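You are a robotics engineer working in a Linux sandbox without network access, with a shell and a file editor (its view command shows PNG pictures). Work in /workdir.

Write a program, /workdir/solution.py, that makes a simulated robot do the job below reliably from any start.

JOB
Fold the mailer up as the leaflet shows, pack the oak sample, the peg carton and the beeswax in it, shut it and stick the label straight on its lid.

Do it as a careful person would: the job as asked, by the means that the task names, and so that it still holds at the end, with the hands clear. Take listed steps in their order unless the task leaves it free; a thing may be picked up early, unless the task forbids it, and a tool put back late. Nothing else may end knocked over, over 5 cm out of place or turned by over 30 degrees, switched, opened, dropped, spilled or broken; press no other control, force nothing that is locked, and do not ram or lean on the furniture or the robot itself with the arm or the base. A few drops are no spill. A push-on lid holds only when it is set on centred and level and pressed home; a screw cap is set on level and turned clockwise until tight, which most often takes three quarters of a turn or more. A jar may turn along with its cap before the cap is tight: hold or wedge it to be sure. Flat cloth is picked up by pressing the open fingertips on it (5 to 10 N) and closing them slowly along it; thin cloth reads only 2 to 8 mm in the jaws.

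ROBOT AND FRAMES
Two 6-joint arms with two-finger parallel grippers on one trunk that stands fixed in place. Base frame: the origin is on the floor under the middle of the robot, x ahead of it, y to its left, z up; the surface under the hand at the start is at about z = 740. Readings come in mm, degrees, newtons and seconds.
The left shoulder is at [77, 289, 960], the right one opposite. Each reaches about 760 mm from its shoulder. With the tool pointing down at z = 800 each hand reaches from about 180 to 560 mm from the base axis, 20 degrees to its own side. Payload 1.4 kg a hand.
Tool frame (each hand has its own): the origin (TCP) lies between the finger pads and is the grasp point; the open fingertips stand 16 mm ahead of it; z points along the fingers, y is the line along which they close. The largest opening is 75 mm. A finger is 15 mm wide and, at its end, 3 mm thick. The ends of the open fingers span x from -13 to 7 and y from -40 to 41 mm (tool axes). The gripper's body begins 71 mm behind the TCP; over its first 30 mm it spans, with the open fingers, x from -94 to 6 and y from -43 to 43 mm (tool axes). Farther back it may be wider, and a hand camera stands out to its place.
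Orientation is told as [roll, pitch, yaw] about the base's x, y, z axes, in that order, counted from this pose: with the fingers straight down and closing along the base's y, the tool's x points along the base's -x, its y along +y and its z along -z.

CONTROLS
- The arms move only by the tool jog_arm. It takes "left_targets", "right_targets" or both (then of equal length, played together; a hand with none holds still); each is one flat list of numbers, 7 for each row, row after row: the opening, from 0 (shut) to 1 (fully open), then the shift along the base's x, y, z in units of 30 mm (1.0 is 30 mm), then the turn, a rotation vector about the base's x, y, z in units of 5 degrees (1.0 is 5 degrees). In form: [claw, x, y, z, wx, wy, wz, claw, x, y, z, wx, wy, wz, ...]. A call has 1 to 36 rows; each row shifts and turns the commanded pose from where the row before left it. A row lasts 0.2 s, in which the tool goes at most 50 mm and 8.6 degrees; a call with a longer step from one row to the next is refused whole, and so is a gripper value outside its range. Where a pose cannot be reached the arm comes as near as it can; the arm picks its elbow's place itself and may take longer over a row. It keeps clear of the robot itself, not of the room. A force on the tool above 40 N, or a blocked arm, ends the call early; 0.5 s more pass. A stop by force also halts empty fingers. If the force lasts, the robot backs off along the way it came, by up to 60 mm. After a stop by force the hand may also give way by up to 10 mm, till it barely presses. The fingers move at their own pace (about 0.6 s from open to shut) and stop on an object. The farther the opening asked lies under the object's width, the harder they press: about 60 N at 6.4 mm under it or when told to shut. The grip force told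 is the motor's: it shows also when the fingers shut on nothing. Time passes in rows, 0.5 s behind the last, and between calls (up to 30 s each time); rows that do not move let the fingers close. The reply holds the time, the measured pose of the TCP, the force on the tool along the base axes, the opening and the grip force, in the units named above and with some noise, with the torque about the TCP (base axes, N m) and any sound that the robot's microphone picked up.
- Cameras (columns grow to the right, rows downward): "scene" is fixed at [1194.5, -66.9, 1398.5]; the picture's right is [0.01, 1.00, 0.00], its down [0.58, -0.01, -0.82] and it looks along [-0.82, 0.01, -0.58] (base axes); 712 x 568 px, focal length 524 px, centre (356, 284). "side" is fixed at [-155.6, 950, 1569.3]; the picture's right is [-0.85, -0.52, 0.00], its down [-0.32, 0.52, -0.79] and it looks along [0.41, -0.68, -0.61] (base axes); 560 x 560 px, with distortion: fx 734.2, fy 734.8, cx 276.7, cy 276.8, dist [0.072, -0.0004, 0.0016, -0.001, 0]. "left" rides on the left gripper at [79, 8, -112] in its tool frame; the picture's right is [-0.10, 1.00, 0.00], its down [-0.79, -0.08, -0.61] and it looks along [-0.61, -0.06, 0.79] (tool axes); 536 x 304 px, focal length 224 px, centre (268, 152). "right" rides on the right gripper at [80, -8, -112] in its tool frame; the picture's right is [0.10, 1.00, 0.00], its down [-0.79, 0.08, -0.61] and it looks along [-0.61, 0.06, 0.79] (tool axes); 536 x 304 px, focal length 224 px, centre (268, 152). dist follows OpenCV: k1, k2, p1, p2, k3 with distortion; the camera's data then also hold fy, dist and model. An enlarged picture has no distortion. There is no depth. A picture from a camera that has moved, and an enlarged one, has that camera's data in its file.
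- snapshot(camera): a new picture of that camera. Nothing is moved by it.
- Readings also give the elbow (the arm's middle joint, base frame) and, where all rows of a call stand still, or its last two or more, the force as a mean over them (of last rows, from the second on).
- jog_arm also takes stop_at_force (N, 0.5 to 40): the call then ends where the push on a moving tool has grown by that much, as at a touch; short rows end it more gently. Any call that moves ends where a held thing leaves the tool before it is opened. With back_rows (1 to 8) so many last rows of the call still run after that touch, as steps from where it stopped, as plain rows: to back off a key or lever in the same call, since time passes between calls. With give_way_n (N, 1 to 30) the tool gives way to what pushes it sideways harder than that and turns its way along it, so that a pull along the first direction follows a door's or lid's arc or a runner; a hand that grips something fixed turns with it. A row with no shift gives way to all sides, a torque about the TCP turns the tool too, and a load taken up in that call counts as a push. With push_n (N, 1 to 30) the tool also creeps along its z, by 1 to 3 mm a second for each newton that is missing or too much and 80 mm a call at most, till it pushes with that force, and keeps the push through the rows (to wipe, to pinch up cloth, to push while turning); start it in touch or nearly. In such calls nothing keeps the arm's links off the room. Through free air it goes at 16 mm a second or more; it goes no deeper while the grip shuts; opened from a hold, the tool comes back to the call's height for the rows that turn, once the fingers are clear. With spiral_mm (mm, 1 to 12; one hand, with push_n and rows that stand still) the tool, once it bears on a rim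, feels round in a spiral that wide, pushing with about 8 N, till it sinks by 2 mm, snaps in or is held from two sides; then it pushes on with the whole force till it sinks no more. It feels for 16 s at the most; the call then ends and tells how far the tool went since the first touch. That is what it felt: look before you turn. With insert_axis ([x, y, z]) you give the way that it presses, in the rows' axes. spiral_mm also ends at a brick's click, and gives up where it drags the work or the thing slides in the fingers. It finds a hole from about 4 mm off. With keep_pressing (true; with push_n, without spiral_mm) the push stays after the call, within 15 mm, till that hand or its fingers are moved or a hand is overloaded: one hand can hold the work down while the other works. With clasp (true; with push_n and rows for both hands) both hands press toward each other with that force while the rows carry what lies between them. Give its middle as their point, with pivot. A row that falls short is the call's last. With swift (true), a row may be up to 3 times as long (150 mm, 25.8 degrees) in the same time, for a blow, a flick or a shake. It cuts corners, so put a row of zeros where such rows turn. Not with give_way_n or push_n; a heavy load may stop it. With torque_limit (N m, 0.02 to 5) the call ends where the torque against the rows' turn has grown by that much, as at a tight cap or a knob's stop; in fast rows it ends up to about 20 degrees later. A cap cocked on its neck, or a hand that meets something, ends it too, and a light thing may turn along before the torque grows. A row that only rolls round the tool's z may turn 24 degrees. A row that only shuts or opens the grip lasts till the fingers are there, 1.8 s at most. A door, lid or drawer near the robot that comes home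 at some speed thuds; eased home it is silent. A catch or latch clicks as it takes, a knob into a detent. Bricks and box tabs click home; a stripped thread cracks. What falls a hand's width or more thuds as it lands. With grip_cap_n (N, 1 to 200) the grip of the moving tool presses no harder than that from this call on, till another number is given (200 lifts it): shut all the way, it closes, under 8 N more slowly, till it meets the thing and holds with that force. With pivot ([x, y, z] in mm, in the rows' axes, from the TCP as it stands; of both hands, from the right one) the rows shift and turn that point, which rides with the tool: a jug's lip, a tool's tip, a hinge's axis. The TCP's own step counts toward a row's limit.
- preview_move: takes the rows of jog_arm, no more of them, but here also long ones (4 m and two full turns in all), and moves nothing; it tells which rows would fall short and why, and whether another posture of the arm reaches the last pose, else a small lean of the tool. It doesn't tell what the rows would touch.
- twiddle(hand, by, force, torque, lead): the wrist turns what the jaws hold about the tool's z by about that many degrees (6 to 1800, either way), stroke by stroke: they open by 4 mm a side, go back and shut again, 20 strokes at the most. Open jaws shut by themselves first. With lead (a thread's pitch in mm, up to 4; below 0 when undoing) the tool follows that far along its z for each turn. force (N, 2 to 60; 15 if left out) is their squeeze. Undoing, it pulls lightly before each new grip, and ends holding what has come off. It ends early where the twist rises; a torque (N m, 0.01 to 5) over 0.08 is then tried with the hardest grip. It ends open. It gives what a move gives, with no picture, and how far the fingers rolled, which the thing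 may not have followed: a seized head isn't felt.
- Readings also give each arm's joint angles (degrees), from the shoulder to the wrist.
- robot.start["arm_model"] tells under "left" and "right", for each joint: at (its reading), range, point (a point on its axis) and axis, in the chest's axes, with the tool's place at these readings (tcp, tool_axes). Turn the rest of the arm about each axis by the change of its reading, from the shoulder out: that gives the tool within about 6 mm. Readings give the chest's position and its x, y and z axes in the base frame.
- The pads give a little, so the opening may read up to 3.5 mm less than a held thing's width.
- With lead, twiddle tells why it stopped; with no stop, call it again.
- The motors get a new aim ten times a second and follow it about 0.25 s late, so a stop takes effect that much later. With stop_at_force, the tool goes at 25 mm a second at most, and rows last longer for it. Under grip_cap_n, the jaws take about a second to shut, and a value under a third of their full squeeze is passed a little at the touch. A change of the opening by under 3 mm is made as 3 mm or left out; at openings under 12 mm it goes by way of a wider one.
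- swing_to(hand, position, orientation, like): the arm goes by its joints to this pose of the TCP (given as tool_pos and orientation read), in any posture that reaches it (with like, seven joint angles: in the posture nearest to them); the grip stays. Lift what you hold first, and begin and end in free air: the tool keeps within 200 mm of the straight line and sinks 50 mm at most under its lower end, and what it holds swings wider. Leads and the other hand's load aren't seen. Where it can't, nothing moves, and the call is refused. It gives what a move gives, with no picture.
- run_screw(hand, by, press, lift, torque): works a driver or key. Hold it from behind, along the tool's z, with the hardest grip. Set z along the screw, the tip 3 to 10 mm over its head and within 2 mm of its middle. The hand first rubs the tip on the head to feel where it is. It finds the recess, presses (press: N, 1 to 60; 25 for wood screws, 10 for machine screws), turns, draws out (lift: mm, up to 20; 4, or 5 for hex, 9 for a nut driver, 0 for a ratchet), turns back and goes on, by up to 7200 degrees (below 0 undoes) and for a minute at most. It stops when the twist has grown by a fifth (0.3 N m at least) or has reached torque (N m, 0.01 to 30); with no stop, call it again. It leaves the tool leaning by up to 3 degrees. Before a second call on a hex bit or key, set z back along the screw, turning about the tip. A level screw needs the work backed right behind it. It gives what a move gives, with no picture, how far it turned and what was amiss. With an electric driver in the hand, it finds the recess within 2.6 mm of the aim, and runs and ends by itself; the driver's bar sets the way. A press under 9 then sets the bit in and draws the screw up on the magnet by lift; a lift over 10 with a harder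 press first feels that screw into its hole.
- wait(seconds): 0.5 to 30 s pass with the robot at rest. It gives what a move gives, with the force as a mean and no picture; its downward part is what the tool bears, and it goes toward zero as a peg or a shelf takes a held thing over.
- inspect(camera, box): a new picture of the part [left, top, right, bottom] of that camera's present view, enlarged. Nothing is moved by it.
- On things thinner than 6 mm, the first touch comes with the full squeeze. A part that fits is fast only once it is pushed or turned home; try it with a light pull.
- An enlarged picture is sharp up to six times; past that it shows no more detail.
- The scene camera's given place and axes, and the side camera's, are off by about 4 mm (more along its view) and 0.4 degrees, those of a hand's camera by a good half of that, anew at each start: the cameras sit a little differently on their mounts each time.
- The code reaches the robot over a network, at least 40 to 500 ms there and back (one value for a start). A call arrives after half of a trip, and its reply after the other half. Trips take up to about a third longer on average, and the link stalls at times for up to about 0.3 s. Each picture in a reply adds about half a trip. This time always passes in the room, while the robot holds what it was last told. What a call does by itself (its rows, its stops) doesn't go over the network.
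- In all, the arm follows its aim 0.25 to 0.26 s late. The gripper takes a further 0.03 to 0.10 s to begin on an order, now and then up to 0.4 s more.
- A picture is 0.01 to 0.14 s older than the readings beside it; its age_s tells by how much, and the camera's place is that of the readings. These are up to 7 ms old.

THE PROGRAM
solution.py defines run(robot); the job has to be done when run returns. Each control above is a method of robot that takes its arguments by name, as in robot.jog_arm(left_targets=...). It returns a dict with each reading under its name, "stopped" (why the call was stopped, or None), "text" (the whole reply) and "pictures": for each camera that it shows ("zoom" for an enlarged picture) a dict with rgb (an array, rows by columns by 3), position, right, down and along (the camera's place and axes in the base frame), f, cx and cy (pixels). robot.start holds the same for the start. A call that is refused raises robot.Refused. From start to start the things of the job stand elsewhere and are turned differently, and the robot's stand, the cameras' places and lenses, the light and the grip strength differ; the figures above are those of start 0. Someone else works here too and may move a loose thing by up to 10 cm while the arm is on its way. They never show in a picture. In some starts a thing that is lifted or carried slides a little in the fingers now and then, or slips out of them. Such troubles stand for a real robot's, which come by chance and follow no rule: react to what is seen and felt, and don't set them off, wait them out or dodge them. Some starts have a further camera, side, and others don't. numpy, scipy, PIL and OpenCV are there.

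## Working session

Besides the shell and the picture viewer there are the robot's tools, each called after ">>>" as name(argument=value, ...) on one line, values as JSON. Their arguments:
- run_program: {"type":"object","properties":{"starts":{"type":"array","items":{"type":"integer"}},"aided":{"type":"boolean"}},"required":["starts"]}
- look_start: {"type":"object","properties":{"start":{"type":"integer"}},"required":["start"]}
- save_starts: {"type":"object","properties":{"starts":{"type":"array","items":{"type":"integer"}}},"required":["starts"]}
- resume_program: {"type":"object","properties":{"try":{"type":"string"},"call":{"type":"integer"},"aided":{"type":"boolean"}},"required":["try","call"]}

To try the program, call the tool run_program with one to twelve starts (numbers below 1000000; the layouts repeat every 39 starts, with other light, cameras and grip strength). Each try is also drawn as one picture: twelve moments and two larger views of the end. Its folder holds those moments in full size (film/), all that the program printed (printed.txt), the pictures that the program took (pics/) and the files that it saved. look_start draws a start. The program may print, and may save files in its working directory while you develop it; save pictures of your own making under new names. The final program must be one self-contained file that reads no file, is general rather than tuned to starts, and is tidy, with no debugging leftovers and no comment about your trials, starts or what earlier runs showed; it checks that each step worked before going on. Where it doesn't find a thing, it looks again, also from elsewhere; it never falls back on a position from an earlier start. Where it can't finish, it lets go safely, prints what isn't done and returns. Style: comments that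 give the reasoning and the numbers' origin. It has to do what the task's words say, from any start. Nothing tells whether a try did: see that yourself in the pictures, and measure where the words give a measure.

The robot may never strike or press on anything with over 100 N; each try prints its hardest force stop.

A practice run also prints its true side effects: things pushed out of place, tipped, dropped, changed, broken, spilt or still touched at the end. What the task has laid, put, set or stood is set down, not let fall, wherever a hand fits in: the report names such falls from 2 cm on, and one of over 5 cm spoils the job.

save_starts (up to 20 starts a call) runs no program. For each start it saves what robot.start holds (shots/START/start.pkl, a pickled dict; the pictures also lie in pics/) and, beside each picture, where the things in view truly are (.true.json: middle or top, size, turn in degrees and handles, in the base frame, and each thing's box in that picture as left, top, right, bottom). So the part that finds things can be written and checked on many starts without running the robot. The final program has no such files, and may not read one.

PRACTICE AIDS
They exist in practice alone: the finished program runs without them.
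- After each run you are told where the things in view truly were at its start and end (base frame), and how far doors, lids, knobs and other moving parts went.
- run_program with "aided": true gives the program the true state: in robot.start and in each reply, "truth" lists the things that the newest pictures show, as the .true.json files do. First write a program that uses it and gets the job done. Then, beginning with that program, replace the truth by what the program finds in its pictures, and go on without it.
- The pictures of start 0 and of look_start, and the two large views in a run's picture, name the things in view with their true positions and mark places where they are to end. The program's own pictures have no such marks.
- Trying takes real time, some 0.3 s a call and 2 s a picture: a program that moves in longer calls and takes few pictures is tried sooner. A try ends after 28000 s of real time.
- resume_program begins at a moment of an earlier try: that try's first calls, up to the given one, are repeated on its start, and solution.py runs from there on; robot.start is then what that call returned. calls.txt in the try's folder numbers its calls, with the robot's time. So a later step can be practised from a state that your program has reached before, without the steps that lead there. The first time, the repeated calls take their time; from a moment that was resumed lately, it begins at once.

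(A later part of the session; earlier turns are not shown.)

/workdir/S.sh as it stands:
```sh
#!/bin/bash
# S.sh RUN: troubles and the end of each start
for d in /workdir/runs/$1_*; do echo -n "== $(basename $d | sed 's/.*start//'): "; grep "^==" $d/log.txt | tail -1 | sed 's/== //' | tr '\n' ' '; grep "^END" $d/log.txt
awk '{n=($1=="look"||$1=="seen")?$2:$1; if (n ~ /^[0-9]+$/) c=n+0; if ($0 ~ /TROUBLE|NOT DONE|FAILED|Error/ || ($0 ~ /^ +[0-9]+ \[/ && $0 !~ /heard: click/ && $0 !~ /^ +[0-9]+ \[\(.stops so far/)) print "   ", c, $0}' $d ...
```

```bash
cd /workdir && ls && wc -l src/* solution.py && ./S.sh 067 200 12
```

```text
L.sh
P.sh
S.sh
__pycache__
bak
body.py
bx.sh
caps.py
capsfit.py
ckpt
dv.py
e62.py
e63.py
e64.py
e65.py
ed.py
fake.py
lg.sh
lib0.py
mk.sh
mont.py
old
ov.py
pics
plan.py
rs.py
runs
sc.py
shots
sl.sh
solution.py
src
start0
t1.py
t10.py
t11.py
t12.py
t13.py
t14.py
t15.py
t16.py
t17.py
t18.py
t19.py
t2.py
t20.py
t21.py
t22.py
t23.py
t24.py
t25.py
t26.py
t27.py
t28.py
t29.py
t3.py
t30.py
t31.py
t32.py
t33.py
t34.py
t35.py
t36.py
t37.py
t38.py
t40.py
t41.py
t42.py
t43.py
t44.py
t45.py
t46.py
t47.py
t48.py
t49.py
t5.py
t50.py
t51.py
t52.py
t53.py
t54.py
t55.py
t56.py
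t57.py
t58.py
t59.py
t6.py
t60.py
t61.py
t62.py
t63.py
t64.py
t7.py
t8.py
t9.py
tmp
tools.py
z_old.py
z_plain.py
z_prev.py
   215 src/a_geo.py
   211 src/b_see.py
   151 src/c_world.py
   258 src/d_move.py
   165 src/e_work.py
   157 src/f_find.py
   260 src/g_room.py
   134 src/h_carry.py
   115 src/i_push.py
   357 src/j_fold.py
   155 src/k_shut.py
   151 src/l_label.py
    99 src/m_plan.py
   177 src/n_job.py
    98 src/y_dev.py
     2 src/z_exp.py
  2705 solution.py
  5410 total
== 105: stick the label done at call 754 t=1172 END 754 1171.5 cpu 39 wall 2073 MB 221
 107 107 ["right hand out of reach, approached as far as the arm can: row 15 (row 15: the arm would meet the robot's body; short by 3.0 mm and 6.0 degrees)"]
 132 132 ["right hand out of reach, approached as far as the arm can: row 1 (row 1: the arm would meet the robot's body; short by 10.0 mm and 3.0 degrees)"]
 132 TROUBLE fold the right front ear a pose is out of reach
 135 135 ["right hand out of reach, approached as far as the arm can: row 1 (row 1: the arm would meet the robot's body; short by 3.0 mm and 7.0 degrees)"]
 530 530 ['stopped in row 8 (left hand): the held thing left the tool; the commanded pose is now the measured one', ('stopped in row 8 (left hand)', 'the held thing left the tool; the commanded pose i
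 530 TROUBLE pack stopped in row 8 (left hand): the held thing left the tool; the commanded pose is now the measured one
== 110: crease the front wall done at call 325 t=490 END 469 750.7 cpu 33 wall 1321 MB 304
 425 TROUBLE raise the walls and roll the right side the mailer has been moved
 439 TROUBLE raise the walls and roll the right side the card is not in the jaws
 451 TROUBLE raise the walls and roll the right side the card is not in the jaws
 462 TROUBLE raise the walls and roll the right side the card is not in the jaws
 469 FAILED raise the walls and roll the right side could not raise the walls and roll the right side
== 112: stick the label done at call 609 t=945 END 609 945.1 cpu 27 wall 1785 MB 242
== 113: stick the label done at call 619 t=1001 END 619 1000.7 cpu 28 wall 1838 MB 265
== 114: stick the label done at call 631 t=969 END 631 969.2 cpu 32 wall 1787 MB 286
== 115: stick the label done at call 600 t=1019 END 600 1019.1 cpu 30 wall 1868 MB 310
== 116: stick the label done at call 683 t=1302 END 683 1302.3 cpu 32 wall 2209 MB 286
 555 TROUBLE fold the left wing the fingertips have slipped off the wall
== 83: stick the label done at call 671 t=1064 END 671 1064.4 cpu 36 wall 1906 MB 273
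== 86: stick the label done at call 624 t=984 END 624 984.4 cpu 30 wall 1774 MB 301
 53 53 ['stopped in row 2 (right hand): the force on the tool passed its limit at 40 N (the readings are from after the stop); the commanded pose is now the measured one', ('stops so far', '1, the har
== 90: crease the front wall done at call 352 t=504 END 634 943.0 cpu 56 wall 1739 MB 258
 468 468 ['stopped in row 3 (right hand): the held thing left the tool; the commanded pose is now the measured one', ('stopped in row 3 (right hand)', 'the held thing left the tool; the commanded pose
 469 469 ['stopped in row 1 (right hand): the held thing left the tool; the commanded pose is now the measured one', ('stopped in row 1 (right hand)', 'the held thing left the tool; the commanded pose
 489 489 ['the right forearm leant on something, up to 33 N', 'hardest press of base, trunk or arm so far: 33 N', ('the right forearm leant on something, up to 33 N', ''), ('hardest press of base, tru
 490 490 ['the right forearm leant on something, up to 39 N', 'hardest press of base, trunk or arm so far: 39 N', ('the right forearm leant on something, up to 39 N', ''), ('hardest press of base, tru
 491 491 ['the right forearm leant on something, up to 43 N', 'hardest press of base, trunk or arm so far: 43 N', 'stopped in row 3 (right hand): the arm was blocked (forearm on something outside); th
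 491 TROUBLE raise the walls and roll the right side stopped in row 3 (right hand): the arm was blocked (forearm on something outside); the commanded pose is now the measured one
 492 492 ['the right forearm leant on something, up to 4 N', 'hardest press of base, trunk or arm so far: 43 N', ('the right forearm leant on something, up to 4 N', ''), ('hardest press of base, trunk
 493 493 ['the right forearm leant on something, up to 6 N', 'hardest press of base, trunk or arm so far: 43 N', ('the right forearm leant on something, up to 6 N', ''), ('hardest press of base, trunk
 494 494 ['the right forearm leant on something, up to 13 N', 'hardest press of base, trunk or arm so far: 43 N', ('the right forearm leant on something, up to 13 N', ''), ('hardest press of base, tru
 495 495 ['the right forearm leant on something, up to 13 N', 'hardest press of base, trunk or arm so far: 43 N', ('the right forearm leant on something, up to 13 N', ''), ('hardest press of base, tru
 496 496 ['hardest press of base, trunk or arm so far: 43 N', ('hardest press of base, trunk or arm so far', '43 N'), ('stops so far', 1)]
 497 497 ['hardest press of base, trunk or arm so far: 43 N', ('hardest press of base, trunk or arm so far', '43 N'), ('stops so far', 1)]
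== 95: crease the front wall done at call 261 t=391 END 486 763.7 cpu 27 wall 1398 MB 251
 446 TROUBLE raise the walls and roll the right side the mailer has been moved
 459 TROUBLE raise the walls and roll the right side the card is not in the jaws
 469 TROUBLE raise the walls and roll the right side the card is not in the jaws
 479 TROUBLE raise the walls and roll the right side the card is not in the jaws
 486 FAILED raise the walls and roll the right side could not raise the walls and roll the right side
== 96: stick the label done at call 721 t=1094 END 721 1094.1 cpu 33 wall 1904 MB 282
 467 467 ['stopped in row 6 (left hand): the held thing left the tool; the commanded pose is now the measured one', ('stopped in row 6 (left hand)', 'the held thing left the tool; the commanded pose i
 467 TROUBLE pack stopped in row 6 (left hand): the held thing left the tool; the commanded pose is now the measured one
```

```bash
cd /workdir && cat src/j_fold.py
```

```text
# ---------------------------------------------------------------- folding

TOWARD = {"back": 1, "front": -1}


# A point on the cut edge of each panel that has to come up off the table.
EDGES = {"back ear": (144, 88), "front ear": (144, -88), "outer": (235.3, 0)}


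# `done` tells whether a step has worked; after a mishap, the creases may be anywhere in `ranges`.
Step = namedtuple("Step", "what action done ranges")


def roll_ranges(hand):
    """A side flap is still straight, or it has been rolled and has sprung back more or less."""
    states = [(angle, 0, 0) for angle in range(0, 61, 5)] + [(angle,) * 3 for angle in range(30, 91, 5)]
    return {(f"{hand} outer", f"{hand} top", f"{hand} inner"): np.array(states)}


class Folder(Pusher):
    def past(self, crease, least):
        return self.angle(crease) > least

    def locked(self, hand):
        """Whether tabs have clicked since this side was curled."""
        return self.clicks > self.curled.get(hand, np.inf)

    def pad(self, hand, crease, angle, overlap, along=0.0, across=0.0):
        """The outer finger's pad on the cut edge of an ear or side flap; from 35 degrees on it slips down behind it."""
        frame = self.panel(hand, "right " + crease, {"right " + crease: angle})
        lean = np.interp(angle, (10, 60), (18 if crease == "outer" else 8, 27))
        overlap = np.interp(angle, (35, 70), (overlap, 10))
        return hooked(frame, EDGES[crease], -X, -90, (lean, 0), (0, -16, 16.3), overlap, along, across, 32)

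    def take_edge(self, hand, ear):
        """Brings the pad to bear on the edge, as low as the table lets it. Returns how far it reaches under the edge."""
        rest = self.angle(f"{hand} {ear}")
        overlap = np.clip(apply(self.panel(hand, "right " + ear), (*EDGES[ear], 0))[2], 0, 10)
        on = self.pad(hand, ear, rest, overlap)
        clear, down = on.moved(shift(overlap / 2 - 0.5)).but(40), -3 * Z * (overlap < 10)
        self.move(hand, clear.moved(shift(z=5)), speed=80, within=1)
        self.press(hand, clear.but(force=down), speed=30, rest=1)
        self.press(hand, on.but(force=down / 3 - 3.5 * X), speed=30, rest=1); self.show("edge", hand)
        return rest, overlap

    def fold_ear(self, hand, ear):
        """Folds an ear flat on its wall, from where it springs back upright. The pad's friction lifts a flat edge only
        till it pops over, at some 20 degrees; but the crease then keeps it a few mm up, and the pad gets a better hold."""
        name = f"{hand} {ear}"
        self.hold(OTHER[hand], *(((70, 37), 0, (30, -2)) if ear == "back ear" else ((76, -39), 0, (33, 2))))
        over = self.pad(hand, ear, 0, 0).but(40).moved(shift(4, 0, 25))
        self.move(hand, over.moved(shift(z=85)))
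        for tries in range(8):
            self.move(hand, over)
            self.survey({name: (0, 100)}, 1, [hand])
            rest, overlap = self.take_edge(hand, ear)
            top = 174 if overlap > 2.8 else 26 + 3 * tries
            path = [self.pad(hand, ear, a, overlap, np.interp(a, (30, 75), (3.5, 0)), 1.2) for a in steps(rest, top, 10)[1:]]
            self.press(hand, *path[:2], speed=50)
            self.press(hand, *path[2:], *[self.pad(hand, ear, top, 10, 0, 4)] * (top > 90), speed=70, rest=1); self.show("top", hand)
            if top < 90:
                self.move(hand, path[-1].but(40, NOTHING).moved(shift(14, 0, 5)))
                self.world.expect(name, rest + 3, 4)
                continue
            back = [self.pad(hand, ear, a, 10) for a in steps(top, 82, 25)]
            self.press(hand, *back, back[-1].moved(shift(15)), speed=170)
            self.move(hand, over.moved(shift(25, 0, 60)))
            self.world.expect(name, 93, 4)
            self.survey({name: (0, 100)}, 1, [hand])
            if self.angle(name) > 80:
                self.park(hand)
                return self.let_go(OTHER[hand])
        raise Hindered(f"the {name} did not come up")

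    def crease_flap(self, hand):
        """A side flap is too stiff for the pad's friction. The other hand lifts the blank by the ear next to it, so
        that the pad gets well under the flap's edge, and sets it down again."""
        other, ear = OTHER[hand], self.angle(f"{hand} front ear")

        def holding(angle, height=0.0, force=0.0):
            jaws = aim(apply(hinge("left front ear", angle), (-133, -100, CARD / 2)), -90, (angle - 90, 0), 0, -force * Z, (0, 0, 10))
            # The blank tips about its far corner, the line from the wing to the tuck flap, 377 mm from the ear.
            return jaws.moved(spin(unit((-71, 84, 0)), np.degrees(height / 377), (141, 214, 0)))

        self.stand_by(hand)
        self.pinch(other, holding(104).moved(shift(0.8 * (ear - 104))), 200)
        self.press(other, holding(112), holding(112, 40, -1), speed=80, rest=1); self.show("lifted", other)
        on = self.pad(hand, "outer", 17, 13).moved(shift(5))
        self.move(hand, on.but(44).moved(shift(6, 0, 50)), on.but(44).moved(shift(6)), within=2)
        self.press(hand, on.but(force=-3 * X), speed=40, rest=1); self.show("edge", hand)
        self.play({other: self.placed(other, [holding(112), holding(112, 0, 8)]),
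                   hand: self.placed(hand, [self.pad(hand, "outer", 22, 13, 3, 1.2)])}, 50, 1); self.show("down", hand, other)
        self.press(hand, *[self.pad(hand, "outer", a, 13, np.interp(a, (30, 75), (3, 0)), 1.2) for a in steps(22, 60, 10)[1:]], speed=70, rest=1)
        self.show("top", hand, other)
        back = [self.pad(hand, "outer", a, 13) for a in steps(60, 20)]
        self.press(hand, *back, back[-1].but(44).moved(shift(8)), speed=120)
        self.stand_by(hand)
        self.press(other, holding(102, 0, 4), speed=100)
        self.unpinch(other)
        self.park(hand)
        self.world.expect(f"{hand} outer", 24, 4)
        self.survey({f"{hand} outer": (0, 40), f"{hand} front ear": (80, 105)}, 8)

    def pinching(self, wall, angle, lean, width=0.0, press=0.0, turn=0.0):
        """The jaws round the corner of an ear; they push toward the wall's crease (`press`) and round it (`turn`)."""
        s = TOWARD[wall]
        point = apply(hinge(wall, angle), (88.5, s * 106, 44.5))
        radius = unit((point - (0, s * 59, CARD / 2)) * (0, 1, 1))
        return aim(point, -90, (0, lean), width, turn * np.cross(s * X, radius) - press * radius, (0, 0, 10))

    def raise_front(self, hand):
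        """Sets the front wall upright by its ear. The lid leaves no room to turn the hand with it, so the ear turns
        between jaws that barely press."""
        rest = self.angle("front")

        def pinching(angle):
            turn = np.interp(angle, (rest - 10, 10 + 1.8 * rest), (0, 5.5))
            return self.pinching("front", angle, np.interp(angle, (rest, 91), (-24, -12)), 0, 0, turn)

        self.pinch(hand, pinching(rest), 4)
        self.press(hand, *[pinching(a) for a in steps(rest, 95, 10)], speed=60); self.show("front", hand)
        self.press(hand, pinching(95).moved(shift(z=-6)).but(force=-12 * Z), rest=1); self.show("up", hand)
        self.world.expect("front", 90, 3)

    def stroke(self, hand, wall, last, lean):
        """Turns a wall on to `last` degrees by a firm grip on its ear, taken with the given lean, and keeps hold of it.
        The hand turns with the wall and presses down beside the crease, so that the blank needs no other hold."""
        first, s = self.angle(wall), TOWARD[wall]

        def turned(angle, force, torque=300.0):
            tool = self.pinching(wall, first, lean).moved(hinge(wall, angle - first)).tool
            return Aim(tool, 0, -force * Z, apply(inverse(tool), (88.5, s * (59 - torque / force), 0)))

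        self.pinch(hand, self.pinching(wall, first, lean), 200)
        if self.arms[OTHER[hand]].aim.width == 0:
            self.press(hand, turned(first, 4, 150), speed=60)
            self.unpinch(OTHER[hand])
        self.press(hand, *[turned(a, np.interp(a, (30, 90), (4, 10))) for a in steps(first, last, 8)[1:]], speed=50, rest=1)
        self.show(f"{wall} {last}", hand)
        self.world.expect(wall, last - 1, 2)
        self.survey({wall: (last - 15, last + 5)}, 8)

    def crease_front(self):
        if self.angle("front") < 20:
            self.stroke("right", "front", 33, -5)
        self.stroke("left", "front", 70, -16)
        self.stroke("right", "front", 94, -20)
        self.unpinch("right")
        self.world.expect("front", 45, 4)
        self.survey({"front": (20, 70)}, 6)

    def bend_lid_back(self, hand):
        def pushing(angle, force):
            frame = self.panel(hand, "lid", {"lid": angle})
            return touch(apply(frame, (68, 215, CARD)), -frame[:3, 2], -34, (16, -26), 0, -force * frame[:3, 2])

        near = pushing(0, 0).moved(shift(y=-20))
        self.move(hand, near.moved(shift(60, -30, 20)), near)
        self.press(hand, *[pushing(a, 2) for a in steps(0, -66)], speed=80, rest=1); self.show("bent", hand, OTHER[hand])
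        self.press(hand, *[pushing(a, 0) for a in steps(-66, -15)], near, near.moved(shift(60, -30, 0)), speed=170)
        self.park(hand)
        self.world.expect("lid", -32, 4)
        self.survey({"lid": (-50, 5), "back": (50, 70)}, 6)

    def astride(self, tilt, force=0.0, height=66.7, swing=0.0):
        """The open fingers on the top edges of both ears, or with a tilt on the back one alone."""
        level = aim((86.5, 0, height), 0, (20, 0), 68, at=(-0.7, 0, 16.3))
        tilted = level.moved(spin(Z, swing, (86.5, 36.5, 0)) @ spin(-X, tilt, (0, 36.5, height)))
        return Aim(tilted.tool, 68, -force * Z, (-0.7, -36.5 if tilt else -3, 16.3))

    def close_walls(self, hand):
        """The other hand takes over the back wall, and then the front wall too, so that this one is free for the roll."""
        other, walls = OTHER[hand], {"back": (60, 95), "front": (40, 95), "lid": (-60, 0)}
        down = self.astride(9)
        self.move(other, down.moved(shift(20, -10, 50)), down.moved(shift(z=8)), within=1.5)
        self.press(other, down, self.astride(9, 16), speed=40, rest=1); self.show("landed", other)
        self.unpinch(hand); self.show("alone", other)
        self.survey(walls, 4)
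        # The fingertip may slip off either side of the ear's edge.
        for swing in (0, -3, 3):
            self.require(self.angle("back") > 80, "the back wall has slipped")
            self.press(other, self.astride(9, 16, swing=swing), speed=30)
            self.raise_front(hand)
            both = self.astride(0, 22, swing=swing)
            self.press(other, both, speed=30, rest=1); self.show("both", other)
            self.unpinch(hand); self.show("alone", other)
            # Against their stops the walls lean in by 2 degrees and bar the roll; 7 mm more between them leave it room.
            self.press(other, both.but(63), rest=1); self.show("closed", other)
            self.press(other, both.but(70), rest=1); self.show("spread", other)
            self.survey(walls, 4)
            if self.angle("front") > 70:
                return self.balance(other, both.but(70), walls)
        raise Hindered("the front wall did not stay up")

    def balance(self, hand, hold, walls):
        """A wall that bears too little leans out, and its ear then rises into the roll's way: the load is shifted to it."""
        for _ in range(3):
            back, front = self.angle("back"), self.angle("front")
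            if not 65 < min(back, front) < 85:
                break
            hold.at[1] = np.clip(hold.at[1] - 3 * (front - back), -36, 36)
            self.press(hand, hold, rest=2); self.show("balanced", hand)
            self.survey(walls, 4)
        self.require(self.past("back", 80) and self.past("front", 80), "a wall did not stay up")

    def rolled(self, hand, outer, top, inner):
        return self.panel(hand, "right inner", {"right outer": outer, "right top": top, "right inner": inner})

    def curl(self, hand):
        """Takes a side flap up and over the ears with the back of the inner finger, which ends inside the box."""
        def pushing(outer, top, inner, force):
            frame = self.rolled(hand, outer, top, inner)
            lean = blend(outer + top + inner - 90, (0, 66, 90, 180), (24, 20, 20, 0), (-6, -18, -18, -8))
            point = apply(frame, (np.interp(inner, (0, 90), (221, 211)), -19, 0))
            width = OPEN if top < 90 else (np.interp(inner, (60, 90), (101, 96)) - point[0]) / cos(lean[0])
            return touch(point, frame[:3, 2], -90, lean, width, force * frame[:3, 2], 1)

        def lifting(outer, force):
            width = np.interp(outer, (45, 90), (10, OPEN))
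            return hooked(self.rolled(hand, outer, 0, 0), (235.3, -12), -X, -90, (24, -6), (0, width / 2 + 4.5, 16.3), 14,
                          force * np.interp(outer, (40, 75), (1.5, 0)), force, width)

        rest, bent = self.angle(f"{hand} outer"), self.angle(f"{hand} top") + self.angle(f"{hand} inner") - 90
        if bent < -50:
            near = lifting(rest, 0).moved(shift(8))
            self.move(hand, near.moved(shift(10, 0, 40)), near, within=2)
            self.press(hand, *[lifting(a, np.interp(a, (rest, 85), (0.5, 1.3))) for a in steps(rest, 90)], speed=70); self.show("upright", hand)
            self.press(hand, *[pushing(90, a, 0, 2.5) for a in steps(15, 90)], speed=70); self.show("level", hand)
        else:
            # A roll that has sprung open would land on the ears, unless the outer finger first sets its wall upright.
            astride = pushing(90, 90, 0, 0).moved(shift(-4, 0, 6))
            path = [astride.but(force=-3 * X).moved(hinge("right outer", a - 90)) for a in steps(rest - 8, 90, 8)]
            near = path[0].but(force=NOTHING)
            self.move(hand, near.drawn_back(50).moved(shift(z=40)), near.drawn_back(50), near, within=2)
            self.press(hand, *path, speed=50); self.show("upright again", hand)
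        self.press(hand, *[pushing(90, 90, a, 3) for a in steps(0, 45, 10)[1:]], speed=50); self.show("45", hand)
        self.press(hand, *[pushing(90, 90, a, np.interp(a, (45, 80), (3, 0))) for a in steps(45, 72, 10)[1:]], speed=50); self.show("72", hand)

    def squeeze_side(self, hand):
        """Shuts the jaws on the outer and inner wall, and then draws the inner one down till its tabs are in their slots."""
        def jaws(lean, height=31, down=3):
            return aim((88.5, -19, height), -90, (lean, -8), 0, -down * Z)

        # The tabs scrape on the floor. Rolling the squeezing hand outward draws the inner wall up by the 2 mm they need.
        for lean, grip in ((0, 18), (13, 25), (13, 200), (0, 200), (13, 200), (0, 200)):
            self.press(hand, jaws(lean), rest=5, grip_cap_n=grip); self.show(f"pinched {lean}", hand)
            if self.arms[hand].width < 11:
                # The jaws make no small changes, so the light, sliding grip is reached by way of the hardest.
                self.press(hand, jaws(0), rest=2, grip_cap_n=200)
                self.press(hand, jaws(0), rest=3, grip_cap_n=8)
                self.press(hand, jaws(-5, 26, 18), speed=25, rest=2); self.show("drawn down", hand)
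                if self.locked(hand):
                    break
                self.press(hand, jaws(0, 26, 0), rest=1)
                self.press(hand, jaws(0).but(16), rest=1, grip_cap_n=200)
        self.press(hand, jaws(0, 22, 0), speed=100, rest=1)
        self.press(hand, jaws(0, 22, 0).but(32), rest=3, grip_cap_n=200); self.show("opened", hand)
        self.move(hand, aim((89.7, -19, 35), -90, (0, -8), 32), aim((89.7, -34, 114), -90, (0, -8), 32))

    def roll_side(self, hand):
        """Each of the two tabs clicks as it takes. Till then only friction holds the roll, and it may spring open."""
        (creases,) = roll_ranges(hand)
        for _ in range(4):
            if self.angle(creases[0]) < 80:
                self.curled[hand] = self.clicks
                self.curl(hand)
            else:
                self.move(hand, *[aim((89.7, -19, z), -90, (0, -8), 32) for z in (110, 31)], within=2)
            self.squeeze_side(hand)
            for crease in creases:
                self.world.expect(crease, 90, 0.5)
            self.survey(() if self.locked(hand) else roll_ranges(hand), 3, [hand])
            if self.angle(creases[0]) > 80:
                down = aim((87, 0, 72), -90, (0, -8), 0)
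                self.move(hand, down.moved(shift(z=25)), down.moved(shift(z=7)), within=1.5)
                self.press(hand, down.but(force=-13 * Z), speed=30, rest=2); self.show("home", hand)
                self.press(hand, down, speed=100)
                if self.locked(hand):
                    for crease in creases:
                        self.world.expect(crease, 90, 0.5)
                    return self.park(hand)
                self.move(hand, down.moved(shift(10, -20, 50)).but(OPEN))
                self.survey(roll_ranges(hand), 3, [hand])
        raise Hindered(f"the {hand} tabs did not click home")

    def hold_side(self, hand, on, force):
        """Presses on the top of a side, which is only 10 mm wide. After a slip the next try is 2 mm farther from that edge."""
        on = on.moved(shift(self.offsets[hand]))
        self.move(hand, on.moved(shift(10, 0, 42)), on.moved(shift(z=8)), within=1.5)
        self.press(hand, on, on.but(force=force), speed=50, rest=1); self.show("steady", hand)
        u, _, z = self.lag(hand)
        self.offsets[hand] -= 2 * np.sign(u) * (z < -15)
        self.require(z > -15, "the fingertips have slipped off the wall")

    def raise_walls(self):
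        """Raises the back and front walls, and locks them with the right side's roll."""
        if self.past("back", 75) and self.past("front", 75):
            # An unlocked roll keeps them nearly upright by its friction.
            self.hold_side("left", self.astride(0), -22 * Z)
        else:
            if self.angle("back") < 20:
                self.stroke("right", "back", 32, -6)
            self.stroke("left", "back", 63, -6)
            if self.angle("lid") > -22:
                self.bend_lid_back("right")
            self.stroke("right", "back", 94, -6)
            self.close_walls("right")
        self.roll_side("right")
        self.let_go("left")
        self.survey()

    def roll_left(self):
        # The wall's top is right over the floor's edge; only a push toward the middle keeps the box from tipping.
        self.hold_side("right", self.astride(0, height=73), (-6, 0, -22))
        self.roll_side("left")
        self.let_go("right")
        self.survey()

    def drag(self, goal):
        """Takes the mailer to a lie by a rolled side wall, or else by an upright ear."""
        change, choices = lying(goal) @ inverse(self.world.floor()), []
        for hand in HANDS:
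            if self.angle(f"{hand} inner") > 80:
                handles = [(aim((89.7, -19, 45), -90, (0, -8)), 12)]
            else:
                handles = [(self.pinching(wall, self.angle(wall), -5 - 0.3 * self.angle(wall)), CARD)
                           for wall in TOWARD if self.angle(f"{hand} {wall} ear") > 80]
            for handle, thickness in handles:
                tool = self.placed(hand, [handle])[0].tool
                margin = self.hand_margins(hand, np.array([tool, change @ tool]), self.room.feeder(), 34).min()
                choices.append((min(margin, 1) + thickness / 50 + min(margin, 3) / 100, hand, handle, thickness))
        _, hand, handle, thickness = max(choices, key=lambda choice: choice[0])
        self.stand_by(OTHER[hand])
        self.pinch(hand, handle, 200 if thickness == CARD else 25, thickness)
        self.insist(hand, [self.arms[hand].aim.moved(change).but(force=-1 * Z)], speed=60); self.show("dragged", hand)
        self.world.reset(self.world.at["mailer"], goal, (3, 3, 1.5))
        self.unpinch(hand)
        self.park(*HANDS)
        self.survey((), 20)

    def bend(self, what, action, crease, least, ranges):
        """A step that is done when a crease rests past `least` degrees."""
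        return Step(what, action, partial(self.past, crease, least), ranges)

    def ear_steps(self):
        return [self.bend(f"fold the {hand} {ear}", partial(self.fold_ear, hand, ear), f"{hand} {ear}", 80, {f"{hand} {ear}": (0, 100)})
                for hand in ("right", "left") for ear in ("back ear", "front ear")]

    def box_steps(self):
        return [*(self.bend(f"crease the {hand} flap", partial(self.crease_flap, hand), f"{hand} outer", 14, {f"{hand} outer": (0, 40)})
                  for hand in ("right", "left")),
                self.bend("crease the front wall", self.crease_front, "front", 38, {"front": (0, 70)}),
                Step("raise the walls and roll the right side", self.raise_walls, partial(self.locked, "right"),
                     {"back": (0, 95), "front": (20, 95), "lid": (-50, 5), **roll_ranges("right")}),
                Step("roll the left side", self.roll_left, partial(self.locked, "left"), roll_ranges("left"))]
```

```bash
cd /workdir && cat src/d_move.py src/e_work.py
```

```text
# ---------------------------------------------------------------- moving

OPEN = 75.0
ROW = 0.2
# Degrees that each joint gives for a newton metre.
GIVE = np.array([0.72, 0.72, 0.72, 5.7, 5.7, 5.7])


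class Hindered(Exception):
    """A step did not go as it should."""


class Aim:
    """Where a hand is to be: its true pose, its opening, and the force that it is to put on the tool point `at`."""

    def __init__(self, tool, width, force=(0, 0, 0), at=(0, 0, 16)):
        self.tool, self.width, self.force, self.at = tool, width, np.array(force, float), np.array(at, float)

    def moved(self, T):
        return Aim(T @ self.tool, self.width, T[:3, :3] @ self.force, self.at)

    def but(self, width=None, force=None):
        return Aim(self.tool, self.width if width is None else width, self.force if force is None else force, self.at)

    def drawn_back(self, by):
        return self.moved(shift(*-by * self.tool[:3, 2]))

    def mirrored(self):
        flip = np.diag([-1.0, 1, 1, 1]) @ self.tool @ np.diag([1.0, -1, 1, 1])
        return Aim(flip, self.width, self.force * (-1, 1, 1), self.at * (1, -1, 1))

    def toward(self, other, share):
        tool = nudge(between(self.tool, other.tool) * share, self.tool[:3, 3]) @ self.tool
        return Aim(tool, other.width, self.force + (other.force - self.force) * share, other.at)


def aim(point, camera, lean=(0, 0), width=0.0, force=(0, 0, 0), at=(0, 0, 16)):
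    """The hand with its point `at` on `point`, fingers down, the camera's side toward the bearing `camera`,
    and its top leant toward +u and then toward +v by `lean`."""
    turn = spin(-X, lean[1]) @ spin(Y, lean[0]) @ spin(Z, camera) @ spin(X, 180)
    return Aim(shift(*point) @ turn @ shift(*-np.array(at, float)), width, force, at)


def fingertip(width, finger=0):
    """The corners of a fingertip (+1 or -1 along the tool's y), or of both (0)."""
    sides = [s * (width / 2 + y) for s in ([finger] if finger else [1, -1]) for y in (0, 4.5)]
    return np.array([(x, y, 16.3) for x in (-8.5, 7) for y in sides])


def touch(point, way, camera, lean=(0, 0), width=0.0, force=(0, 0, 0), finger=0):
    """As `aim`, with the fingertip that leads along `way` just touching the plane across it at `point`."""
    corners = fingertip(width, finger)
    middle = corners.mean(0)
    turn = aim(point, camera, lean).tool[:3, :3]
    ahead = ((corners - middle) @ turn.T @ way).max()
    return aim(np.array(point) - ahead * np.array(way), camera, lean, width, force, middle)


def finger_skin(width, finger):
    """Points on the edges of a finger's last 44 mm (or of both fingers'), from its outline in the pictures."""
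    z = np.arange(16.3, -28, -1.5)
    slope, back = np.interp(-z, (-16.3, 0, 20, 33), (-8.5, -19.5, -32, -48)), np.interp(-z, (-16.3, 0, 12, 28), (4.5, 5.5, 8, 14))
    return np.concatenate([np.c_[x + 0 * z, s * (width / 2 + y) + 0 * z, z] for s in ([finger] if finger else [1, -1])
                           for x, y in ((7, 0), (7, back), (-8.5, back), (slope, 0), (slope, 4.5))])


def against(panel, frame, spot, camera, lean, width=0.0, finger=0, force=(0, 0, 0)):
    """The hand with its fingertip behind `spot` of a panel, so near that the finger touches the outer face.
    `force` is told in the flat blank's axes."""
    tip = fingertip(width, finger).mean(0)
    hand = aim(apply(frame, (*spot, 0)), camera, lean, width, frame[:3, :3] @ force, tip)
    skin = apply(inverse(frame) @ hand.tool, finger_skin(width, finger))
    over = skin[owner_at(skin) == list(PANELS).index(panel) + 1, 2].max()
    return hand.moved(shift(*-over * frame[:3, 2]))


def hooked(frame, edge, inward, camera, lean, tip, overlap=0.0, along=0.0, across=0.0, width=0.0):
    """The hand with its point `tip` reaching `overlap` past a panel's edge, behind its outer face. It pushes
    `along` the panel (`inward` from the edge) and `across` it."""
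    inward, normal = frame[:3, :3] @ inward, frame[:3, 2]
    hand = aim(apply(frame, (*edge, 0)), camera, lean, width, along * inward + across * normal, tip)
    fingers = hand.tool[:3, 2]
    return hand.moved(shift(*overlap * (fingers if fingers @ normal < 0 else inward)))


class Arm:
    """Turns aims into rows. The joints stick till the command leads them by a certain angle, which is learnt."""

    def __init__(self, world, hand, start):
        self.world, self.hand, self.chain = world, hand, world.chains[hand]
        self.lead = np.outer([-1, 1], [0.3, 1.0, 0.8, 0.6, 0.6, 0.4])
        self.way, self.adrift = np.zeros(6), False
        self.read(start)
        self.command, self.aim, self.aim_q = self.told, Aim(self.tool(), OPEN), self.q

    def read(self, reply):
        turn = Rotation.from_euler("xyz", reply[self.hand + "_orientation"], degrees=True).as_matrix()
        self.told = pose(turn @ np.diag([-1.0, 1, -1]), reply[self.hand + "_tool_pos"])
        self.q = self.chain.solve(self.told, np.array(reply[self.hand + "_joint angles"])[REAL_JOINTS])
        self.width = reply[self.hand + "_width"]
        self.force = np.array(reply[self.hand + "_contact_force"])

    def tool(self):
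        return self.world.correction(self.hand, self.q, self.way) @ self.told

    def torques(self, q, goal):
        wrench = np.r_[goal.force, np.cross(goal.tool[:3, :3] @ goal.at, goal.force) * np.radians(1)]
        return wrench @ self.chain.jacobian(q) / np.radians(1) / 1000

    def row(self, goal):
        q = self.aim_q
        for _ in range(2):
            q = self.chain.solve(inverse(self.world.correction(self.hand, q, self.way)) @ goal.tool, q)
        load = GIVE * self.torques(q, goal)
        change = q - self.aim_q + 0.3 * (load - GIVE * self.torques(self.aim_q, self.aim))
        self.way = np.clip(self.way + change / 0.1, -1, 1)
        lead = self.lead.mean(0) + (self.lead[1] - self.lead[0]) / 2 * self.way + load
        command = self.chain.forward(np.clip(q + lead, *self.chain.limits.T))[0]
        # The robot refuses to come near its crossbar; leaning away about the fingertips gains 2 mm a degree.
        for _ in range(15):
            if off_body(hand_points(command[None], OPEN)[0]).min() > 6:
                break
            command = spin(Y, 1, apply(command, (0, 0, 16))) @ command
        step = between(self.command, command)
        self.command, self.aim, self.aim_q = command, goal, q
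        n = int(max(np.linalg.norm(step[:3]) / 48, np.linalg.norm(step[3:]) / 8.3)) + 1
        return [[goal.width / OPEN, *(step[:3] / n / 30), *(step[3:] / n / 5)]] * n

    def learn(self):
        lead = self.chain.solve(self.command, self.q) - self.q
        for side, moved in enumerate((self.way < -0.99, self.way > 0.99)):
            self.lead[side, moved] += 0.7 * np.clip(lead - self.lead[side], -0.8, 0.8)[moved]

    def restart(self):
        """Lets the next move set out from where the hand is, not from where it was to be."""
        self.aim, self.aim_q = Aim(self.tool(), self.aim.width), self.q


class Rig:
    """The robot, as told in the world's true frame."""

    def __init__(self, robot):
        self.robot = robot
        self.world = World(robot.start)
        self.arms = {hand: Arm(self.world, hand, robot.start) for hand in HANDS}
        self.carrying, self.clicks, self.curled, self.offsets = None, 0, {}, dict.fromkeys(HANDS, 0)
        self.fixed = [name for name in robot.start["pictures"] if name not in HANDS]
        for hand in HANDS:
            self.world.mounts[hand] = find_mount(View(robot.start["pictures"][hand]), hand)[0]

    def call(self, tool, **arguments):
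        return getattr(self.robot, tool)(**arguments)

    def play(self, paths, speed, rest=0, **options):
        """Takes each hand through its aims (the hands' n-th aims together) at `speed` mm a second."""
        marks, last = [], {hand: self.arms[hand].aim for hand in paths}
        for k in range(max(map(len, paths.values()))):
            ends, count = {hand: path[min(k, len(path) - 1)] for hand, path in paths.items()}, 1
            for hand, end in ends.items():
                change = between(last[hand].tool, end.tool)
                length = max(np.linalg.norm(change[:3]), np.linalg.norm(change[3:]) * 3,
                             np.linalg.norm(end.force - last[hand].force) * 2)
                count = max(count, length / (speed * ROW), np.linalg.norm(change[3:]) / 7.5)
            count = int(np.ceil(count - 0.05))
            marks += [{hand: last[hand].toward(end, (i + 1) / count) for hand, end in ends.items()} for i in range(count)]
            last = ends
        return self.send(marks + [last] * rest, int(speed <= 70), options)

    def send(self, marks, jolts, options):
        """Plays the marks in calls of about 30 rows. It goes on where card slips from the jaws that was only being bent,
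        after so many `jolts` of card that snaps through, and till rows have fallen short by 12 mm in all."""
        slack = 12
        while marks:
            rows, ends, states = {hand: [] for hand in marks[0]}, [0], [self.states()]
            while len(ends) <= len(marks) and ends[-1] < 30:
                for hand, mark in marks[len(ends) - 1].items():
                    rows[hand] += self.arms[hand].row(mark)
                ends.append(max(map(len, rows.values())))
                states.append(self.states())
                for made in rows.values():
                    made += [[made[-1][0]] + [0] * 6] * (ends[-1] - len(made))
            try:
                reply = self.call("jog_arm", **options, **{
                    hand + "_targets": [float(x) for row in made for x in row] for hand, made in rows.items()})
            except self.robot.Refused as refusal:
                self.states(states[0])
                raise Hindered(str(refusal)) from None
            self.clicks += reply.get("heard", "").count("click")
            done, stop = len(ends) - 1, reply["stopped"]
            short = re.search(r"row (\d+): .*short by ([\d.]+) mm and ([\d.]+) deg", reply["text"])
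            if short and not stop:
                done = np.searchsorted(ends, int(short[1]))
                self.states(states[done])
                slack -= float(short[2]) + float(short[3]) if int(short[1]) in ends else np.inf
            for hand, arm in self.arms.items():
                arm.read(reply)
                arm.adrift |= bool(short) and hand in rows
            if stop or slack < 0:
                holding = {hand: arm.aim for hand, arm in self.arms.items() if hand not in rows and arm.aim.force.any()}
                for hand in HANDS if stop else rows:
                    self.arms[hand].command, self.arms[hand].adrift = self.arms[hand].told, True
                    self.arms[hand].restart()
                jolts -= "force on the tool" in (stop or "")
                if self.carrying or jolts < 0 or not re.search("left the tool|force on the tool", stop or ""):
                    raise Hindered(stop or "a pose is out of reach")
                done = min(np.searchsorted(ends, int(re.search(r"row (\d+)", stop)[1])), len(marks) - 1)
                marks = [{**mark, **holding} for mark in marks]
            marks = marks[done:]
        return reply

    def states(self, earlier=()):
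        """All that is known of the arms; an earlier such state is first restored."""
        for arm, state in zip(self.arms.values(), earlier):
            vars(arm).update(state)
        return [dict(vars(arm)) for arm in self.arms.values()]

    def go(self, speed=170, within=None, **paths):
        """Through free air; with `within`, it corrects till the fingertips are so many mm from the last aims."""
        for _ in range(4):
            for hand in paths:
                self.arms[hand].restart()
            self.play(paths, speed, rest=1 if within else 0)
            for hand in paths:
                self.arms[hand].learn()
            paths = {hand: path[-1:] for hand, path in paths.items() if within and np.linalg.norm(
                apply(self.arms[hand].tool(), path[-1].at) - apply(path[-1].tool, path[-1].at)) > within}
            if not paths:
                break

    def anchor(self, hand):
        """A stop leaves the commanded pose unknown; in free air, a swing to where the hand is sets it anew."""
        arm = self.arms[hand]
        turn = Rotation.from_matrix(arm.told[:3, :3] @ np.diag([-1.0, 1, -1])).as_euler("xyz", degrees=True)
        arm.command, arm.adrift = arm.told, False
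        arm.read(self.call("swing_to", hand=hand, position=arm.told[:3, 3].tolist(), orientation=turn.tolist()))

    def push(self, speed=50, rest=0, **options):
        """In touch with something: the lag tells nothing about the joints' friction then."""
        return self.play({hand: options.pop(hand) for hand in HANDS if hand in options}, speed, rest, **options)

    def steady_view(self, hand):
        """A nearly straight arm goes on settling for a second, by degrees that the readings don't show."""
        self.arms[hand].read(self.call("wait", seconds=1.2))
        return self.view(hand)

    def view(self, name, picture=None):
        view = View(picture or self.call("snapshot", camera=name)["pictures"][name])
        view.name = name
        if name in HANDS:
            view.q, view.way = self.arms[name].q, self.arms[name].way
        self.world.place(view)
        view.hidden = np.maximum(*(hand_mask(view, arm.tool(), arm.width) for arm in self.arms.values()))
        return view

    def look(self, *names, **options):
        return self.world.fit([self.view(name) for name in names], **options)


# ---------------------------------------------------------------- folding

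def hinge(crease, angle):
    _, at, axis, _ = PANELS[crease]
    return spin(axis, angle, at)


def steps(first, last, size=14):
    return np.linspace(first, last, int(abs(last - first) / size) + 2)


def blend(x, knots, *rows):
    """Each row's value at x, of values told at the knots."""
    return [np.interp(x, knots, row) for row in rows]


def raised_to(hand, z):
    return hand.moved(shift(z=max(z - apply(hand.tool, hand.at)[2], 0)))


OTHER = {"left": "right", "right": "left"}
NOTHING = np.zeros(3)
# A right fit finds 35 to 80 % of the edges (the arms hide the rest), a wrong one under 15 %.
FITS = 0.27
PARKED = aim((200, -10, 100), 0, (20, 0), OPEN)


class Worker(Rig):
    """Moves about the mailer. All are told in its frame, as for the right hand; the left mirrors them."""

    def require(self, holds, complaint):
        if not holds:
            raise Hindered(complaint)

    def placed(self, hand, aims):
        return [(a.mirrored() if hand == "left" else a).moved(self.world.floor()) for a in aims]

    def own(self, hand):
        """The hand's last aim, as the moves tell it."""
        last = self.arms[hand].aim.moved(inverse(self.world.floor()))
        return last.mirrored() if hand == "left" else last

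    def lag(self, hand):
        """How far the hand is from its last aim, as the moves tell it."""
        arm = self.arms[hand]
        lag = self.world.floor()[:3, :3].T @ (apply(arm.tool(), arm.aim.at) - apply(arm.aim.tool, arm.aim.at))
        return lag * (-SIDE[hand], 1, 1)

    def angle(self, crease):
        return self.world.angles()[crease]

    def panel(self, hand, name, changed=()):
        """A panel's frame as the hand's moves tell it, with some creases at other angles than now."""
        angles = {crease.replace(hand, "right") if hand in crease else crease.replace("right", "left"): angle
                  for crease, angle in self.world.angles().items()}
        return panel_frames(np.eye(4), {**angles, **dict(changed)})[name]

    def move(self, hand, *aims, **options):
        self.go(**options, **{hand: self.placed(hand, aims)})

    def press(self, hand, *aims, speed=50, rest=0, **options):
        return self.play({hand: self.placed(hand, aims)}, speed, rest, **options)

    def insist(self, hand, path, lacking=NOTHING, speed=45):
        """Follows a path under a load that is only roughly known. What the hand lacks at the end is added to the
        command, up to 15 mm, and returned."""
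        arm = self.arms[hand]
        for _ in range(3):
            self.play({hand: [one.moved(shift(*lacking)) for one in path]}, speed, 1)
            path = path[-1:]
            miss = apply(path[0].tool, path[0].at) - apply(arm.tool(), path[0].at)
            if np.linalg.norm(miss) < 3:
                break
            lacking = np.clip(lacking + 0.8 * miss, -15, 15)
        return lacking

    def route(self, hand, goal, height):
        """A way through the air with the fingertips at least so high. It follows the joints, which keeps them in range."""
        arm = self.arms[hand]
        ends = [raised_to(end, TABLE + height) for end in (arm.aim.but(force=NOTHING), goal)]
        first, last = postures(hand, np.array([end.tool for end in ends]))[0]
        path = ends[:1]
        for share in np.linspace(0, 1, int(np.abs(last - first).max() / 25) + 2)[1:-1]:
            path.append(Aim(arm.chain.forward(first + (last - first) * share)[0], goal.width))
            tool = path[-1].tool
            tool[2, 3] = ends[0].toward(ends[1], share).tool[2, 3]
            while off_body(hand_points(tool[None], OPEN)[0]).min() < 20:
                tool[0, 3] += 8
        return path + [ends[1], goal]

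    def travel(self, hand, goal, height, **options):
        self.go(**{hand: self.route(hand, goal, height)}, **options)

    def park(self, *hands):
        paths = {}
        for hand in hands:
            now, (goal,) = self.arms[hand].aim.but(force=NOTHING), self.placed(hand, [PARKED])
            change = between(now.tool, goal.tool)
            if np.linalg.norm(change[3:]) > 110:
                paths[hand] = self.route(hand, goal, 105)
            elif np.abs(change).max() > 4 or now.width < OPEN:
                paths[hand] = [raised_to(now, TABLE + 105), goal]
        if paths:
            self.go(**paths)
        for hand in hands:
            if self.arms[hand].adrift:
                self.anchor(hand)

    def survey(self, ranges=(), slid=3, cameras=HANDS):
        """Looks how the mailer lies. `ranges` tell between which angles the creases that were worked on may be,
        or, for several creases together, list their angles."""
        self.reckon([self.view(name) for name in cameras], dict(ranges), slid)

    def reckon(self, views, ranges, slid):
        world, tries = self.world, []
        before = world.x.copy(), world.P.copy()
        creases = [([world.index(key)], steps(*span, 2.5)[:, None]) if isinstance(key, str) else
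                   ([world.index(crease) for crease in key], span) for key, span in ranges.items()]
        for reach in sorted({slid, max(slid, 25), 60, 120}):
            world.x, world.P = before[0].copy(), before[1].copy()
            for view in views:
                world.place(view)
            world.search(views, [([index], world.x[index] + np.linspace(-span, span, 15 if reach < 40 else 29)[:, None])
                                 for index, span in zip(world.at["mailer"], (reach, reach, min(reach / 2, 40))) if reach > 5] + creases)
            for index, _ in creases:
                world.reset(index, world.x[index], 4)
            world.loosen(min(reach, 20), min(reach, 20) / 3)
            good, sought = world.fit(views)
            tries.append((good / max(sought, 60), world.x, world.P))
            if tries[-1][0] > FITS:
                break
        share, x, P = max(tries, key=lambda tried: tried[0])
        world.x, world.P = (x, P) if share > FITS / 2 else before
        self.require(share > FITS / 2, "the mailer does not look as it should")
        self.require(abs(flat((x - before[0])[world.at["mailer"]])) < slid + 30, "the mailer has been moved")

    def holds(self, hand):
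        return self.arms[hand].aim.force.any()

    def hold(self, hand, spot, camera, lean, width=0, force=22):
        """Presses the mailer on the table with the fingertips."""
        down = touch((*spot, CARD), -Z, camera, lean, width)
        self.move(hand, down.moved(shift(z=105)), down.moved(shift(z=6)))
        self.press(hand, down, down.but(force=-force * Z), speed=70)

    def let_go(self, hand):
        self.press(hand, self.own(hand).but(force=NOTHING), speed=100)
        self.park(hand)

    def pinch(self, hand, around, grip, thickness=CARD):
        around = around.but(34, NOTHING)
        self.move(hand, around.moved(shift(0, -20, 70)), around, within=2)
        self.press(hand, around.but(0), rest=9, grip_cap_n=grip); self.show("pinched", hand)
        self.require(0.8 < self.arms[hand].width < thickness + 3, "the card is not in the jaws")

    def unpinch(self, hand):
        loose = self.own(hand).but(force=NOTHING)
        self.press(hand, loose, speed=100)
        self.press(hand, loose.but(30), rest=2, grip_cap_n=200)
        tip = apply(loose.tool, (0, 0, 16))
        away = max(np.degrees(np.arcsin(-loose.tool[1, 2])), 0)
        self.move(hand, loose.but(30).moved(shift(0, -30, 40) @ spin(X, away, tip)))
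        self.park(hand)
```

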